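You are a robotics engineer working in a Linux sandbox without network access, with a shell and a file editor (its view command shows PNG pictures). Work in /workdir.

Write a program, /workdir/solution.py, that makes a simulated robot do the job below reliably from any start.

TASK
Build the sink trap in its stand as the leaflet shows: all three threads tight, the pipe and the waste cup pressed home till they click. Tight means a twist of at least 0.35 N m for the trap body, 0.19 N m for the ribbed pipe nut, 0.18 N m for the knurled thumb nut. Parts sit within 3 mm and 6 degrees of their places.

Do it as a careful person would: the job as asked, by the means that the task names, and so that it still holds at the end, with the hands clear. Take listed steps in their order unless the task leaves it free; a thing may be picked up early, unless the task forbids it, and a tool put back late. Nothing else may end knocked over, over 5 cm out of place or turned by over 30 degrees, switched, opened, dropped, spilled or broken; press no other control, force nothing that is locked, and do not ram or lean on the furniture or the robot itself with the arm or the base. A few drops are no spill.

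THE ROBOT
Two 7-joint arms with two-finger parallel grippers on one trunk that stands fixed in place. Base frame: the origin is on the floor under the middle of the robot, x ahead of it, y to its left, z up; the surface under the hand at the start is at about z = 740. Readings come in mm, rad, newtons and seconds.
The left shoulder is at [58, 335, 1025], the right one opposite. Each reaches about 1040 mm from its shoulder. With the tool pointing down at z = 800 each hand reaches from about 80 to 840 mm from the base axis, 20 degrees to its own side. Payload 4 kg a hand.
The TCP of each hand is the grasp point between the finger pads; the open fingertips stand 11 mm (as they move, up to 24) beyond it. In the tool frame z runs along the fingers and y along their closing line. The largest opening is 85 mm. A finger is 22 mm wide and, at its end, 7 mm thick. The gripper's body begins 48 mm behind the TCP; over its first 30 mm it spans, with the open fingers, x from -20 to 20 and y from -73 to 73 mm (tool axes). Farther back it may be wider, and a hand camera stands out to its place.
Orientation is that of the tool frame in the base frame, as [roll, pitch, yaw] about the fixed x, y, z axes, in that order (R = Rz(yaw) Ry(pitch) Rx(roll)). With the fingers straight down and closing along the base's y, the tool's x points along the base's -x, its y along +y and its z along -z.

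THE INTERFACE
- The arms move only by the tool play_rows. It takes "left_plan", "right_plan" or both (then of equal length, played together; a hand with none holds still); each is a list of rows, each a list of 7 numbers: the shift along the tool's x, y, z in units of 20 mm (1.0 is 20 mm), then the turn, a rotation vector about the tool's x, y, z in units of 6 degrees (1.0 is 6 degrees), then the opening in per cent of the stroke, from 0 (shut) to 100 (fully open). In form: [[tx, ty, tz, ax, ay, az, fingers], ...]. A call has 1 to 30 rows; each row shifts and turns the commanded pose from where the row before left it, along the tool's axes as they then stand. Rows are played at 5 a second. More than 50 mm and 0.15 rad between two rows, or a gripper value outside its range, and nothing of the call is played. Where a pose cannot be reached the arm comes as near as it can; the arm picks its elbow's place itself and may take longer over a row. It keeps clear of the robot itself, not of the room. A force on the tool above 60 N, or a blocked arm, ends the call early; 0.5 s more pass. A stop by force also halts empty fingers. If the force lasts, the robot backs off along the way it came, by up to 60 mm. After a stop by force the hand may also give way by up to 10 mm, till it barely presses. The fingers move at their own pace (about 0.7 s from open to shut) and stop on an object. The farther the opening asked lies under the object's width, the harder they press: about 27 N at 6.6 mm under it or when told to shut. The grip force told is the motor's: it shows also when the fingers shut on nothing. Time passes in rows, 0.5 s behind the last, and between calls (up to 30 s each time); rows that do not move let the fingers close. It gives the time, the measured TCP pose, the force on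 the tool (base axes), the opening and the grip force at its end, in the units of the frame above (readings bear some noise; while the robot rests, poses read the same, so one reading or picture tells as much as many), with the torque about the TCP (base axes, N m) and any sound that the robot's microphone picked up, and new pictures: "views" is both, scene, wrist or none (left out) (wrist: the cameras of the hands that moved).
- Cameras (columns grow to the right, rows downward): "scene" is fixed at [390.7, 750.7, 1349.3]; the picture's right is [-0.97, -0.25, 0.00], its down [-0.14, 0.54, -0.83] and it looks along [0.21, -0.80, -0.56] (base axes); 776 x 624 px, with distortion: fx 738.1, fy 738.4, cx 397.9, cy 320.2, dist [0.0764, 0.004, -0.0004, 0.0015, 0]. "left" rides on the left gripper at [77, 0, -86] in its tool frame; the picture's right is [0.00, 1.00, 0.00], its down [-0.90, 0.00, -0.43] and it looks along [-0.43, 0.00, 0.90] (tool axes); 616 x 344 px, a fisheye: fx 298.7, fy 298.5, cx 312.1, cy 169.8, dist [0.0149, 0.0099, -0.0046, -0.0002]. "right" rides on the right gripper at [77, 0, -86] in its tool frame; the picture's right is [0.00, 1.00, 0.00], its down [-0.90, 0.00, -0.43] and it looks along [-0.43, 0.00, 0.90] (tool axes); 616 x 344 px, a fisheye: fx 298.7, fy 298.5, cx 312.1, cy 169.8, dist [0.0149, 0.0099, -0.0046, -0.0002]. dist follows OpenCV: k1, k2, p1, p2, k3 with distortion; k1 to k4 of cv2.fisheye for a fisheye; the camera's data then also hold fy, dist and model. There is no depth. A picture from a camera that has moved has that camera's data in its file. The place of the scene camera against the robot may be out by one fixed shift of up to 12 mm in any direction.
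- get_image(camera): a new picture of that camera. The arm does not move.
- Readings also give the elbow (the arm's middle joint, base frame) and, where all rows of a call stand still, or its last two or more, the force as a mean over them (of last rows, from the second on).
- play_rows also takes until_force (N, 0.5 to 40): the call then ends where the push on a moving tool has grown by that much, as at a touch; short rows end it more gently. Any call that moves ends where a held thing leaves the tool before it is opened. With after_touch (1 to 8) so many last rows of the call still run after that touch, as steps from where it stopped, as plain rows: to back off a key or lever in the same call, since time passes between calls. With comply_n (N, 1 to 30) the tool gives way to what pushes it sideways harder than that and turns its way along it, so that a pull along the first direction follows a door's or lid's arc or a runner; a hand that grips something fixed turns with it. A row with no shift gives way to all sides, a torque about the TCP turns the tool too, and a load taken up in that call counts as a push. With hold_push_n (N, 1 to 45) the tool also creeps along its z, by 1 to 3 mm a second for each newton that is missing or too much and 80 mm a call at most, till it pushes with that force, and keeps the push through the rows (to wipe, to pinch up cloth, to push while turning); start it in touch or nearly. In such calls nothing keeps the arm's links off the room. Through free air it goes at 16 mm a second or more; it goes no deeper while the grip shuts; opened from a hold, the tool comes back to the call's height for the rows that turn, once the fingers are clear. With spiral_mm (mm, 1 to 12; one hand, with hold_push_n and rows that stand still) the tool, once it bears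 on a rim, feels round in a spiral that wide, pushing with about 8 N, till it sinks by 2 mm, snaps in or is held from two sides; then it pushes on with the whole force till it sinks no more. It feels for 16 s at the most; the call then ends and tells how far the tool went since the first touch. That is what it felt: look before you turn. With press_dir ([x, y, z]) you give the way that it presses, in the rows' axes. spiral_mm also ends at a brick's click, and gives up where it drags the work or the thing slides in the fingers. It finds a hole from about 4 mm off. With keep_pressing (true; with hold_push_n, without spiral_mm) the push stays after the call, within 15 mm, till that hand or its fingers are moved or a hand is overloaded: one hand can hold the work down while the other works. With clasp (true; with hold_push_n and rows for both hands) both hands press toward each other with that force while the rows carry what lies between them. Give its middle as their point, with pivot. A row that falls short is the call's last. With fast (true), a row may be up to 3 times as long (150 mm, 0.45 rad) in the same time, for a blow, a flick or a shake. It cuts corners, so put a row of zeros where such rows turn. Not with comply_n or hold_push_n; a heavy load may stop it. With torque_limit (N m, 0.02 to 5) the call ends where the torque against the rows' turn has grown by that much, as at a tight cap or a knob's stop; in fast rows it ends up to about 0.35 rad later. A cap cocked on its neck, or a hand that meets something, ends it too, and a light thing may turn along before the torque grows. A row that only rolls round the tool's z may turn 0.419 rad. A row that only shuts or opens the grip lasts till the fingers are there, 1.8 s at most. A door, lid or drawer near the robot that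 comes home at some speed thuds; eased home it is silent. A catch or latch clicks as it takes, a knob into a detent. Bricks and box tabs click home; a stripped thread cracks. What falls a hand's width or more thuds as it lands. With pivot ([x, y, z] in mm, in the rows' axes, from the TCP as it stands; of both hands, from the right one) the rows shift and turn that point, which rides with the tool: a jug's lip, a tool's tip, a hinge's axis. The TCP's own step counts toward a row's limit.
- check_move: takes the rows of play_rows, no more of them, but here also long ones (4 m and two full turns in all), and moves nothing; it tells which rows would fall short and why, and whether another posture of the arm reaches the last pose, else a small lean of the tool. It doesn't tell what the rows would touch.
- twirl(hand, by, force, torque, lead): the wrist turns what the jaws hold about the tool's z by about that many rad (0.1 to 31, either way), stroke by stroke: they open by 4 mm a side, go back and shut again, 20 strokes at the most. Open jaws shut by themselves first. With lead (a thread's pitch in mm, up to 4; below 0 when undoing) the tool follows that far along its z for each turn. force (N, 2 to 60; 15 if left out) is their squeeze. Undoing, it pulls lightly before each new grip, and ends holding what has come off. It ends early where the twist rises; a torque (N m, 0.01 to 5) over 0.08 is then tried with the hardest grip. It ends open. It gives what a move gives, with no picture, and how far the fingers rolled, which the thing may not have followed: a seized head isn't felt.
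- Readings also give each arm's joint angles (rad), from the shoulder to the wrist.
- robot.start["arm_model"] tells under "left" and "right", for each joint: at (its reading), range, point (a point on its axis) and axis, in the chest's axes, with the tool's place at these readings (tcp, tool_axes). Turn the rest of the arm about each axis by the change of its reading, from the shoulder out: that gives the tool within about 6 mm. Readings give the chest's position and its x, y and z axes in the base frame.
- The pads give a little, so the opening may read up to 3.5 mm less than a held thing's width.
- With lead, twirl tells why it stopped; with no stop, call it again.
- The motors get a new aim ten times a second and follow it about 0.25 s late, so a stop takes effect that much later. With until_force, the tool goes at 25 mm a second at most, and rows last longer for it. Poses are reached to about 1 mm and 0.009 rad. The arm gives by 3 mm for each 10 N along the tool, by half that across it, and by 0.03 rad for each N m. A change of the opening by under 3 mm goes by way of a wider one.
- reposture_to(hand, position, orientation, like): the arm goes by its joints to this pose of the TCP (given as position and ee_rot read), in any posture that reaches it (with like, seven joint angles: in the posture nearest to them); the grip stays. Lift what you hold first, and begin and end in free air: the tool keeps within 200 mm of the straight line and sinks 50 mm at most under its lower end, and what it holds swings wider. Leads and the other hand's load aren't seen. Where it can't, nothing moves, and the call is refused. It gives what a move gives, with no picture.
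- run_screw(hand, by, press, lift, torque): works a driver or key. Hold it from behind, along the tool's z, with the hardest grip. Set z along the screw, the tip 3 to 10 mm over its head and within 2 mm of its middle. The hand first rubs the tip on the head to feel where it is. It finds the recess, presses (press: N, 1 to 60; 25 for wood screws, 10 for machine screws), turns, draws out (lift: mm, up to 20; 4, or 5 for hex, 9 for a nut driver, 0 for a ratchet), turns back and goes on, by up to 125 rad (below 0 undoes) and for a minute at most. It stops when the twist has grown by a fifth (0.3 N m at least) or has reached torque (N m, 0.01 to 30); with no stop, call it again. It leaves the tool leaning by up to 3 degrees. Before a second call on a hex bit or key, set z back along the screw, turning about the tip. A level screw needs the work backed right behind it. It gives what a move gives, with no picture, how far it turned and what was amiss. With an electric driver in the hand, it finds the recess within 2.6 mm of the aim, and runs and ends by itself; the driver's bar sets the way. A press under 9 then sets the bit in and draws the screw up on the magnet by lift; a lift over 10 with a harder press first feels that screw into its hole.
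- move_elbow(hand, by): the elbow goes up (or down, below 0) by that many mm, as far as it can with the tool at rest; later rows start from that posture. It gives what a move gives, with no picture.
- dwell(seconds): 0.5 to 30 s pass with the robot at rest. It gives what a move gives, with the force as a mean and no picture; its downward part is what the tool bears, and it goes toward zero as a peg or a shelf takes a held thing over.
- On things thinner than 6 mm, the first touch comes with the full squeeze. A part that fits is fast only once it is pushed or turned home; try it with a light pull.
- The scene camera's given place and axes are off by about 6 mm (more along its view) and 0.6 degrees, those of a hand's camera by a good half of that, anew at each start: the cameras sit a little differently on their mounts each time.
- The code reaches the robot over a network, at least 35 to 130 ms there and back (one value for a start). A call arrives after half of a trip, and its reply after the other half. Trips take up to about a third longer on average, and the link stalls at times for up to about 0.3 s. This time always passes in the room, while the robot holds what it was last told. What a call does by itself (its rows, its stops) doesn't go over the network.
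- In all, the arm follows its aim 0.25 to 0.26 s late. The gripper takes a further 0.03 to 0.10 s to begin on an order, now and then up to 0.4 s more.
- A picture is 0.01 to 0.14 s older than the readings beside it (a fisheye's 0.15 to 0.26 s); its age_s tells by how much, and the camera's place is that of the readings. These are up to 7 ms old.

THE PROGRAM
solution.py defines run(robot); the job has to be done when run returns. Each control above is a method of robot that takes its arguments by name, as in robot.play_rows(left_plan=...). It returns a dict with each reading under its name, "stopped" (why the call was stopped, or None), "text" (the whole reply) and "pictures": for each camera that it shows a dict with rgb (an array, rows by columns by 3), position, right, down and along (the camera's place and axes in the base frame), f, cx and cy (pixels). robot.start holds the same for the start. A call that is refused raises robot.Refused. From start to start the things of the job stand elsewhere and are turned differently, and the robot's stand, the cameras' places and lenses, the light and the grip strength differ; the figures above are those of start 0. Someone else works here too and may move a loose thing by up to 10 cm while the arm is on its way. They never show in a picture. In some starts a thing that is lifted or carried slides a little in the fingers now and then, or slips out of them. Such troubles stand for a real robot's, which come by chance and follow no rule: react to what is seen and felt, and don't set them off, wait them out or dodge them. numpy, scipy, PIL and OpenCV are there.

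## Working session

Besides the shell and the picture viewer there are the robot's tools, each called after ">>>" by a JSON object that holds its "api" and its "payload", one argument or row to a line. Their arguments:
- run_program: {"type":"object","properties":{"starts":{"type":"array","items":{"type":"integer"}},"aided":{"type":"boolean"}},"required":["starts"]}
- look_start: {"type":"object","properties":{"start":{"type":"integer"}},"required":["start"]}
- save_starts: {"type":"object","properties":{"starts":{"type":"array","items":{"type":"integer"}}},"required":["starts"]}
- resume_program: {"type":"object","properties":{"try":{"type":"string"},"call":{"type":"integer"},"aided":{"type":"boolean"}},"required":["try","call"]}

Start 0 reads:
time: 0.0
left_position: [417.3, 193.0, 1085.1]
left_ee_rot: [-3.141, 0.0, -3.142]
left_force: [1.0, -0.1, 0.2]
left_moment: [-0.01, -0.01, -0.03]
left_opening: 85.1
left_finger_force: 0.0
left_joint angles: [-0.398, 0.312, -1.035, 1.52, 0.269, 1.463, 2.498]
left_elbow: [170.0, 386.6, 1427.5]
right_position: [462.5, -285.3, 1057.1]
right_ee_rot: [3.141, 0.0, 3.141]
right_force: [0.1, 0.3, -0.2]
right_moment: [0.03, 0.0, 0.01]
right_opening: 85.1
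right_finger_force: 0.0
right_joint angles: [-0.73, 0.607, -1.443, 1.525, 0.602, 1.534, 2.431]
right_elbow: [228.5, -493.2, 1371.6]
chest position: [-0.0, 0.1, 1024.8]
chest axes: [[1.0, 0.0004, 0.0], [-0.0004, 1.0, 0.0], [0.0, 0.0, 1.0]]
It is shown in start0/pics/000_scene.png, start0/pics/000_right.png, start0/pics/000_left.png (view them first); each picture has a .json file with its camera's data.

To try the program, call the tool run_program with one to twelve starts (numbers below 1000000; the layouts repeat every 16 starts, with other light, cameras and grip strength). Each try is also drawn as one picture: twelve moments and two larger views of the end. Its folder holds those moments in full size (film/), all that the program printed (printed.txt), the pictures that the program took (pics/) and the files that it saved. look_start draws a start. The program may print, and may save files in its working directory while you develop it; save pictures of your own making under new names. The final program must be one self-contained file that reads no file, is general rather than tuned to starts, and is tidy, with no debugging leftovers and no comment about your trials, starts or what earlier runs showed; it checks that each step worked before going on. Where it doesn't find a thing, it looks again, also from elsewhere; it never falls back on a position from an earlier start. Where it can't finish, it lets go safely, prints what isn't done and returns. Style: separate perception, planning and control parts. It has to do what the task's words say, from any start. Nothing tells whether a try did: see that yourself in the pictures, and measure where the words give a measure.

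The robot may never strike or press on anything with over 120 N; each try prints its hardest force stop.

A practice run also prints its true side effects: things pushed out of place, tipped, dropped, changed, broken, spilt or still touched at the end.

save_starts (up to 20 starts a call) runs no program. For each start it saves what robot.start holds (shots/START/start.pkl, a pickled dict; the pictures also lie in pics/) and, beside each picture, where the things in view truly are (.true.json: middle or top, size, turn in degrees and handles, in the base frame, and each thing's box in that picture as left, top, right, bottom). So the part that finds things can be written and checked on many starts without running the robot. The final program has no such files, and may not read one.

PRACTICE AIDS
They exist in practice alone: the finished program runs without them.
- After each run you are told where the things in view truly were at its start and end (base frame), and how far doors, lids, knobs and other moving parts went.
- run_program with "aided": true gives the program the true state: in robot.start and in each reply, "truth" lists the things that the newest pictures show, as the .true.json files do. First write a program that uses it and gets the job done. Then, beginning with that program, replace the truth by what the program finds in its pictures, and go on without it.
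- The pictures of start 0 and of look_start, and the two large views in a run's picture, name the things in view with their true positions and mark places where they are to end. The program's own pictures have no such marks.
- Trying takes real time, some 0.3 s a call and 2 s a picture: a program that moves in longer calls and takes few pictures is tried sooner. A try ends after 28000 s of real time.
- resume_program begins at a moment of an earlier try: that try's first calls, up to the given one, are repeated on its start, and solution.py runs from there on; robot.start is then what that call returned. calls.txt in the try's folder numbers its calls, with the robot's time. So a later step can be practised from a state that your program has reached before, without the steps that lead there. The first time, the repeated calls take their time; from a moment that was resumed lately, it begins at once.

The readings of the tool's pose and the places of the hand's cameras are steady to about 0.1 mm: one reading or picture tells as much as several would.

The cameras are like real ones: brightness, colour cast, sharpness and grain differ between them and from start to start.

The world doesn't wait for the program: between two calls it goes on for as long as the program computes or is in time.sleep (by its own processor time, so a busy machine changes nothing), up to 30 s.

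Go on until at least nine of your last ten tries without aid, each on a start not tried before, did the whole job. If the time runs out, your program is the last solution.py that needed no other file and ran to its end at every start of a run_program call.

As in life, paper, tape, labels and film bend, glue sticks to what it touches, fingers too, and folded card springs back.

```bash
cd /workdir; ls -laR . | head -50; cat start0/pics/*.json
```

```text
.:
total 16
drwxr-xr-x  4 agent agent 4096 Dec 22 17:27 .
drwxr-xr-x 22 root  root  4096 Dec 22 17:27 ..
drwxr-xr-x  2 agent agent 4096 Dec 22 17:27 pics
drwxr-xr-x  3 agent agent 4096 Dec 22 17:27 start0

./pics:
total 8
drwxr-xr-x 2 agent agent 4096 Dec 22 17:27 .
drwxr-xr-x 4 agent agent 4096 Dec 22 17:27 ..

./start0:
total 12
drwxr-xr-x 3 agent agent 4096 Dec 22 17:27 .
drwxr-xr-x 4 agent agent 4096 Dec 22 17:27 ..
drwxr-xr-x 2 agent agent 4096 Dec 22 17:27 pics

./start0/pics:
total 1152
drwxr-xr-x 2 agent agent   4096 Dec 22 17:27 .
drwxr-xr-x 3 agent agent   4096 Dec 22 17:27 ..
-rw-r--r-- 1 agent agent    271 Jan  1  1970 000_left.json
-rw-r--r-- 1 agent agent 272734 Jan  1  1970 000_left.png
-rw-r--r-- 1 agent agent    273 Jan  1  1970 000_right.json
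-rw-r--r-- 1 agent agent 278918 Jan  1  1970 000_right.png
-rw-r--r-- 1 agent agent    272 Jan  1  1970 000_scene.json
-rw-r--r-- 1 agent agent 598415 Jan  1  1970 000_scene.png
{"position": [341.5, 193.4, 1171.8], "right": [0.0009, 1.0, -0.0022], "down": [0.9028, 0.0002, 0.4302], "along": [0.4302, -0.0023, -0.9027], "f": 298.7, "cx": 312.1, "cy": 169.8, "fy": 298.5, "dist": [0.0149, 0.0099, -0.0046, -0.0002], "model": "fisheye", "age_s": 0.214}{"position": [386.8, -284.6, 1142.1], "right": [0.0016, 1.0, -0.0018], "down": [0.9025, -0.0006, 0.4307], "along": [0.4307, -0.0023, -0.9025], "f": 298.7, "cx": 312.1, "cy": 169.8, "fy": 298.5, "dist": [0.0149, 0.0099, -0.0046, -0.0002], "model": "fisheye", "age_s": 0.219}{"position": [390.7, 750.7, 1349.3], "right": [-0.9673, -0.2536, 0.0], "down": [-0.141, 0.538, -0.8311], "along": [0.2107, -0.8039, -0.5562], "f": 738.1, "cx": 397.9, "cy": 320.2, "fy": 738.4, "dist": [0.0764, 0.004, -0.0004, 0.0015, 0], "model": "radial", "age_s": 0.084}
```

View /workdir/start0/pics/000_scene.png

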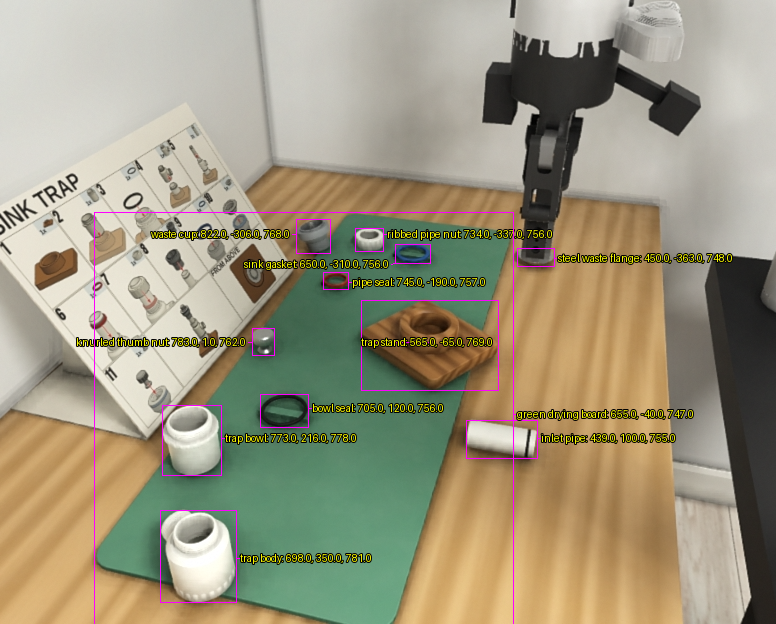

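View /workdir/start0/pics/000_right.png

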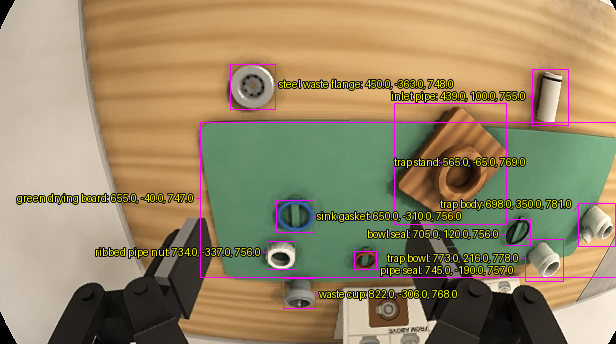

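View /workdir/start0/pics/000_left.png

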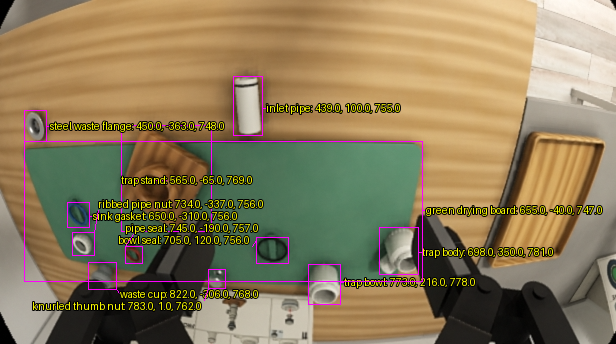

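>>> {"api": "save_starts", "payload": {
  "starts": [0,1,2,3,4,5,6,7,8,9,10,11,12,13,14,15]
}}

```text
shots/0: start.pkl, pics/000_scene.true.json, pics/000_right.true.json, pics/000_left.true.json
shots/1: start.pkl, pics/000_scene.true.json, pics/000_right.true.json, pics/000_left.true.json
shots/2: start.pkl, pics/000_scene.true.json, pics/000_right.true.json, pics/000_left.true.json
shots/3: start.pkl, pics/000_scene.true.json, pics/000_right.true.json, pics/000_left.true.json
shots/4: start.pkl, pics/000_scene.true.json, pics/000_right.true.json, pics/000_left.true.json
shots/5: start.pkl, pics/000_scene.true.json, pics/000_right.true.json, pics/000_left.true.json
shots/6: start.pkl, pics/000_scene.true.json, pics/000_right.true.json, pics/000_left.true.json
shots/7: start.pkl, pics/000_scene.true.json, pics/000_right.true.json, pics/000_left.true.json
shots/8: start.pkl, pics/000_scene.true.json, pics/000_right.true.json, pics/000_left.true.json
shots/9: start.pkl, pics/000_scene.true.json, pics/000_right.true.json, pics/000_left.true.json
shots/10: start.pkl, pics/000_scene.true.json, pics/000_right.true.json, pics/000_left.true.json
shots/11: start.pkl, pics/000_scene.true.json, pics/000_right.true.json, pics/000_left.true.json
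shots/12: start.pkl, pics/000_scene.true.json, pics/000_right.true.json, pics/000_left.true.json
shots/13: start.pkl, pics/000_scene.true.json, pics/000_right.true.json, pics/000_left.true.json
shots/14: start.pkl, pics/000_scene.true.json, pics/000_right.true.json, pics/000_left.true.json
shots/15: start.pkl, pics/000_scene.true.json, pics/000_right.true.json, pics/000_left.true.json
```

```bash
cd /workdir; ls -R shots | head -30; nproc; free -g; python3 -V; python3 -c "import cv2,numpy,scipy;print(cv2.__version__,numpy.__version__,scipy.__version__)"; pip list 2>/dev/null
```

```text
shots:
0
1
10
11
12
13
14
15
2
3
4
5
6
7
8
9

shots/0:
pics
start.pkl

shots/0/pics:
000_left.json
000_left.png
000_left.true.json
000_right.json
000_right.png
000_right.true.json
000_scene.json
2
               total        used        free      shared  buff/cache   available
Mem:               3           0           3           0           0           3
Swap:              0           0           0
Python 3.13.15
4.12.0 2.3.5 1.16.1
```

```bash
cd /workdir; cat shots/0/pics/000_scene.true.json; echo; cat shots/0/pics/000_left.true.json; echo; python3 -c "
import pickle
s=pickle.load(open('shots/0/start.pkl','rb'))
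for k,v in s.items():
    if k=='pictures':
        for c,p in v.items(): print(c,{a:(b if a!='rgb' else b.shape) for a,b in p.items()})
    else: print(repr(k),':',v)
"
```

```text
{"time_s": 0.0, "things": [{"name": "trap stand", "centre": [565.0, -65.0, 769.0], "size": [150.0, 130.0, 44.0], "yaw": -33.0, "tilt": 0, "foot_top_z": [747.0, 791.0], "box": [361, 300, 498, 390]}, {"name": "trap bowl", "centre": [773.0, 216.0, 778.0], "size": [59.0, 59.0, 62.0], "yaw": 50.0, "tilt": 0, "foot_top_z": [747.0, 809.0], "box": [162, 405, 221, 475]}, {"name": "bowl seal", "centre": [705.0, 120.0, 756.0], "size": [58.0, 58.0, 4.0], "yaw": -90.0, "tilt": 0, "foot_top_z": [754.0, 758.0], "box": [260, 394, 308, 427]}, {"name": "pipe seal", "centre": [745.0, -190.0, 757.0], "size": [39.0, 39.0, 6.0], "yaw": -90.0, "tilt": 0, "foot_top_z": [754.0, 760.0], "box": [323, 272, 348, 289]}, {"name": "sink gasket", "centre": [650.0, -310.0, 756.0], "size": [58.0, 58.0, 4.0], "yaw": -90.0, "tilt": 0, "foot_top_z": [754.0, 758.0], "box": [395, 244, 430, 263]}, {"name": "steel waste flange", "centre": [450.0, -363.0, 748.0], "size": [59.0, 59.0, 15.0], "yaw": 76.0, "tilt": 0, "foot_top_z": [740.0, 755.0], "box": [517, 248, 554, 266]}, {"name": "trap body", "centre": [698.0, 350.0, 781.0], "size": [78.0, 57.0, 68.0], "yaw": -34.0, "tilt": 0, "foot_top_z": [747.0, 815.0], "box": [160, 510, 236, 602]}, {"name": "inlet pipe", "centre": [439.0, 100.0, 755.0], "size": [32.0, 30.0, 78.0], "yaw": -89.0, "tilt": 90, "foot_top_z": [733.0, 777.0], "box": [466, 420, 537, 458]}, {"name": "ribbed pipe nut", "centre": [734.0, -337.0, 756.0], "size": [49.0, 49.0, 19.0], "yaw": -82.0, "tilt": 0, "foot_top_z": [747.0, 766.0], "box": [355, 228, 383, 251]}, {"name": "waste cup", "centre": [822.0, -306.0, 768.0], "size":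 [57.0, 57.0, 48.0], "yaw": 94.0, "tilt": 16, "foot_top_z": [737.0, 800.0], "box": [296, 219, 330, 253]}, {"name": "knurled thumb nut", "centre": [783.0, 1.0, 762.0], "size": [28.0, 28.0, 31.0], "yaw": 110.0, "tilt": 0, "foot_top_z": [747.0, 778.0], "box": [252, 328, 274, 355]}, {"name": "green drying board", "centre": [655.0, -40.0, 747.0], "size": [820.0, 310.0, 14.0], "yaw": -90.0, "tilt": 0, "foot_top_z": [740.0, 754.0], "box": [94, 212, 513, 638]}]}
{"time_s": 0.0, "things": [{"name": "trap stand", "centre": [565.0, -65.0, 769.0], "size": [150.0, 130.0, 44.0], "yaw": -33.0, "tilt": 0, "foot_top_z": [747.0, 791.0], "box": [121, 125, 211, 231]}, {"name": "trap bowl", "centre": [773.0, 216.0, 778.0], "size": [59.0, 59.0, 62.0], "yaw": 50.0, "tilt": 0, "foot_top_z": [747.0, 809.0], "box": [308, 264, 340, 304]}, {"name": "bowl seal", "centre": [705.0, 120.0, 756.0], "size": [58.0, 58.0, 4.0], "yaw": -90.0, "tilt": 0, "foot_top_z": [754.0, 758.0], "box": [256, 237, 288, 263]}, {"name": "pipe seal", "centre": [745.0, -190.0, 757.0], "size": [39.0, 39.0, 6.0], "yaw": -90.0, "tilt": 0, "foot_top_z": [754.0, 760.0], "box": [125, 246, 142, 263]}, {"name": "sink gasket", "centre": [650.0, -310.0, 756.0], "size": [58.0, 58.0, 4.0], "yaw": -90.0, "tilt": 0, "foot_top_z": [754.0, 758.0], "box": [67, 202, 89, 227]}, {"name": "steel waste flange", "centre": [450.0, -363.0, 748.0], "size": [59.0, 59.0, 15.0], "yaw": 76.0, "tilt": 0, "foot_top_z": [740.0, 755.0], "box": [24, 110, 46, 141]}, {"name": "trap body", "centre": [698.0, 350.0, 781.0], "size": [78.0, 57.0, 68.0], "yaw": -34.0, "tilt": 0, "foot_top_z": [747.0, 815.0], "box": [379, 227, 418, 274]}, {"name": "inlet pipe", "centre": [439.0, 100.0, 755.0], "size": [32.0, 30.0, 78.0], "yaw": -89.0, "tilt": 90, "foot_top_z": [733.0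, 777.0], "box": [233, 76, 262, 135]}, {"name": "ribbed pipe nut", "centre": [734.0, -337.0, 756.0], "size": [49.0, 49.0, 19.0], "yaw": -82.0, "tilt": 0, "foot_top_z": [747.0, 766.0], "box": [72, 232, 94, 255]}, {"name": "waste cup", "centre": [822.0, -306.0, 768.0], "size": [57.0, 57.0, 48.0], "yaw": 94.0, "tilt": 16, "foot_top_z": [737.0, 800.0], "box": [88, 262, 116, 289]}, {"name": "knurled thumb nut", "centre": [783.0, 1.0, 762.0], "size": [28.0, 28.0, 31.0], "yaw": 110.0, "tilt": 0, "foot_top_z": [747.0, 778.0], "box": [208, 269, 225, 288]}, {"name": "green drying board", "centre": [655.0, -40.0, 747.0], "size": [820.0, 310.0, 14.0], "yaw": -90.0, "tilt": 0, "foot_top_z": [740.0, 754.0], "box": [24, 141, 422, 281]}]}
'stopped' : None
'text' : time: 0.0
left_position: [417.3, 193.0, 1085.1]
left_ee_rot: [-3.141, 0.0, -3.142]
left_force: [1.0, -0.1, 0.2]
left_moment: [-0.01, -0.01, -0.03]
left_opening: 85.1
left_finger_force: 0.0
left_joint angles: [-0.398, 0.312, -1.035, 1.52, 0.269, 1.463, 2.498]
left_elbow: [170.0, 386.6, 1427.5]
right_position: [462.5, -285.3, 1057.1]
right_ee_rot: [3.141, 0.0, 3.141]
right_force: [0.1, 0.3, -0.2]
right_moment: [0.03, 0.0, 0.01]
right_opening: 85.1
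right_finger_force: 0.0
right_joint angles: [-0.73, 0.607, -1.443, 1.525, 0.602, 1.534, 2.431]
right_elbow: [228.5, -493.2, 1371.6]
chest position: [-0.0, 0.1, 1024.8]
chest axes: [[1.0, 0.0004, 0.0], [-0.0004, 1.0, 0.0], [0.0, 0.0, 1.0]]
'time' : 0.0
'left_position' : [417.3, 193.0, 1085.1]
'left_ee_rot' : [-3.141, 0.0, -3.142]
'left_force' : [1.0, -0.1, 0.2]
'left_moment' : [-0.01, -0.01, -0.03]
'left_opening' : 85.1
'left_finger_force' : 0.0
'left_joint angles' : [-0.398, 0.312, -1.035, 1.52, 0.269, 1.463, 2.498]
'left_elbow' : [170.0, 386.6, 1427.5]
'right_position' : [462.5, -285.3, 1057.1]
'right_ee_rot' : [3.141, 0.0, 3.141]
'right_force' : [0.1, 0.3, -0.2]
'right_moment' : [0.03, 0.0, 0.01]
'right_opening' : 85.1
'right_finger_force' : 0.0
'right_joint angles' : [-0.73, 0.607, -1.443, 1.525, 0.602, 1.534, 2.431]
'right_elbow' : [228.5, -493.2, 1371.6]
'chest position' : [-0.0, 0.1, 1024.8]
'chest axes' : [[1.0, 0.0004, 0.0], [-0.0004, 1.0, 0.0], [0.0, 0.0, 1.0]]
scene {'position': array([ 390.7,  750.7, 1349.3]), 'right': array([-0.9673, -0.2536,  0.    ]), 'down': array([-0.141 ,  0.538 , -0.8311]), 'along': array([ 0.2107, -0.8039, -0.5562]), 'f': 738.1, 'cx': 397.9, 'cy': 320.2, 'fy': 738.4, 'dist': array([ 0.0764,  0.004 , -0.0004,  0.0015,  0.    ]), 'model': 'radial', 'age_s': 0.084, 'rgb': (624, 776, 3)}
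right {'position': array([ 386.8, -284.6, 1142.1]), 'right': array([ 0.0016,  1.    , -0.0018]), 'down': array([ 9.025e-01, -6.000e-04,  4.307e-01]), 'along': array([ 0.4307, -0.0023, -0.9025]), 'f': 298.7, 'cx': 312.1, 'cy': 169.8, 'fy': 298.5, 'dist': array([ 0.0149,  0.0099, -0.0046, -0.0002]), 'model': 'fisheye', 'age_s': 0.219, 'rgb': (344, 616, 3)}
left {'position': array([ 341.5,  193.4, 1171.8]), 'right': array([ 9.0e-04,  1.0e+00, -2.2e-03]), 'down': array([9.028e-01, 2.000e-04, 4.302e-01]), 'along': array([ 0.4302, -0.0023, -0.9027]), 'f': 298.7, 'cx': 312.1, 'cy': 169.8, 'fy': 298.5, 'dist': array([ 0.0149,  0.0099, -0.0046, -0.0002]), 'model': 'fisheye', 'age_s': 0.214, 'rgb': (344, 616, 3)}
'arm_model' : {'left': {'at': [-0.39846, 0.31259, -1.03481, 1.51948, 0.2693, 1.46224, 2.49704], 'range': [[-3.05433, 3.05433], [-2.19911, 2.19911], [-3.05433, 3.05433], [0.03491, 2.53073], [-3.05433, 3.05433], [-2.04204, 2.04204], [-3.05433, 3.05433]], 'point': [[60.0, 330.0, -128.4], [57.9, 335.0, 0.0], [115.1, 365.9, 200.2], [171.2, 386.0, 402.0], [333.3, 256.6, 381.2], [417.4, 193.2, 369.8], [417.4, 193.0, 202.3]], 'axis': [[0.0, 0.0, -1.0], [-0.388, 0.9217, 0.0], [0.2835, 0.1193, 0.9515], [0.5559, 0.7881, -0.2645], [0.7949, -0.597, -0.1081], [0.6005, 0.7996, 0.0], [0.0003, -0.0002, -1.0]], 'slides': [False, False, False, False, False, False, False], 'tcp': [417.4, 193.0, 60.3], 'tool_axes': [[-1.0, -0.0005, -0.0003], [-0.0005, 1.0, -0.0002], [0.0003, -0.0002, -1.0]]}, 'right': {'at': [-0.7299, 0.6072, -1.44374, 1.52542, 0.60231, 1.53502, 2.43107], 'range': [[-3.05433, 3.05433], [-2.19911, 2.19911], [-3.05433, 3.05433], [0.03491, 2.53073], [-3.05433, 3.05433], [-2.04204, 2.04204], [-3.05433, 3.05433]], 'point': [[60.0, -330.0, -128.4], [56.4, -334.0, 0.0], [141.6, -418.8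, 172.8], [227.7, -494.8, 349.2], [382.3, -354.8, 345.5], [462.4, -285.7, 341.8], [462.5, -285.5, 174.3]], 'axis': [[0.0, 0.0, 1.0], [0.6668, 0.7452, 0.0], [-0.4252, 0.3804, -0.8213], [-0.5225, 0.6377, 0.5659], [-0.7576, -0.6518, 0.035], [-0.6522, 0.758, -0.0003], [-0.0008, -0.0003, 1.0]], 'slides': [False, False, False, False, False, False, False], 'tcp': [462.6, -285.4, 32.3], 'tool_axes': [[-1.0, 0.0001, -0.0008], [0.0001, 1.0, 0.0003], [0.0008, 0.0003, -1.0]]}}
```

>>> {"api": "look_start", "payload": {
  "start": 1
}}

```text
time: 0.0
left_position: [403.1, 221.1, 1098.0]
left_ee_rot: [3.141, 0.0, 3.141]
left_force: [0.7, 0.8, -0.1]
left_moment: [0.05, -0.02, -0.01]
left_opening: 85.2
left_finger_force: 0.0
left_joint angles: [-0.691, 0.468, -1.524, 1.543, 0.466, 1.574, 2.316]
left_elbow: [192.9, 456.3, 1401.0]
right_position: [492.0, -231.4, 1060.9]
right_ee_rot: [3.142, 0.002, 3.141]
right_force: [0.5, 0.7, 0.1]
right_moment: [0.0, -0.04, -0.02]
right_opening: 85.1
right_finger_force: 0.0
right_joint angles: [-0.461, 0.562, -1.18, 1.396, 0.517, 1.515, 2.454]
right_elbow: [252.3, -434.8, 1382.2]
chest position: [0.0, 0.0, 1024.8]
chest axes: [[1.0, 0.0004, 0.0], [-0.0004, 1.0, 0.0], [0.0, 0.0, 1.0]]
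pictures: runs/002_start1/pics/000_scene.png, runs/002_start1/pics/000_right.png, runs/002_start1/pics/000_left.png
```

```bash
cd /workdir; mkdir -p w; python3 -c "
from PIL import Image
import numpy as np
for part in range(2):
    ims=[Image.open(f'shots/{i}/pics/000_scene.png') for i in range(part*8,part*8+8)]
    print([i.size for i in ims])
    W=Image.new('RGB',(4*520,2*420))
    for k,im in enumerate(ims):
        W.paste(im.resize((520,420)),((k%4)*520,(k//4)*420))
    W.save(f'w/all{part}.png')
"
```

```text
[(776, 624), (776, 624), (776, 624), (776, 624), (776, 624), (776, 624), (776, 624), (776, 624)]
[(776, 624), (776, 624), (776, 624), (776, 624), (776, 624), (776, 624), (776, 624), (776, 624)]
```

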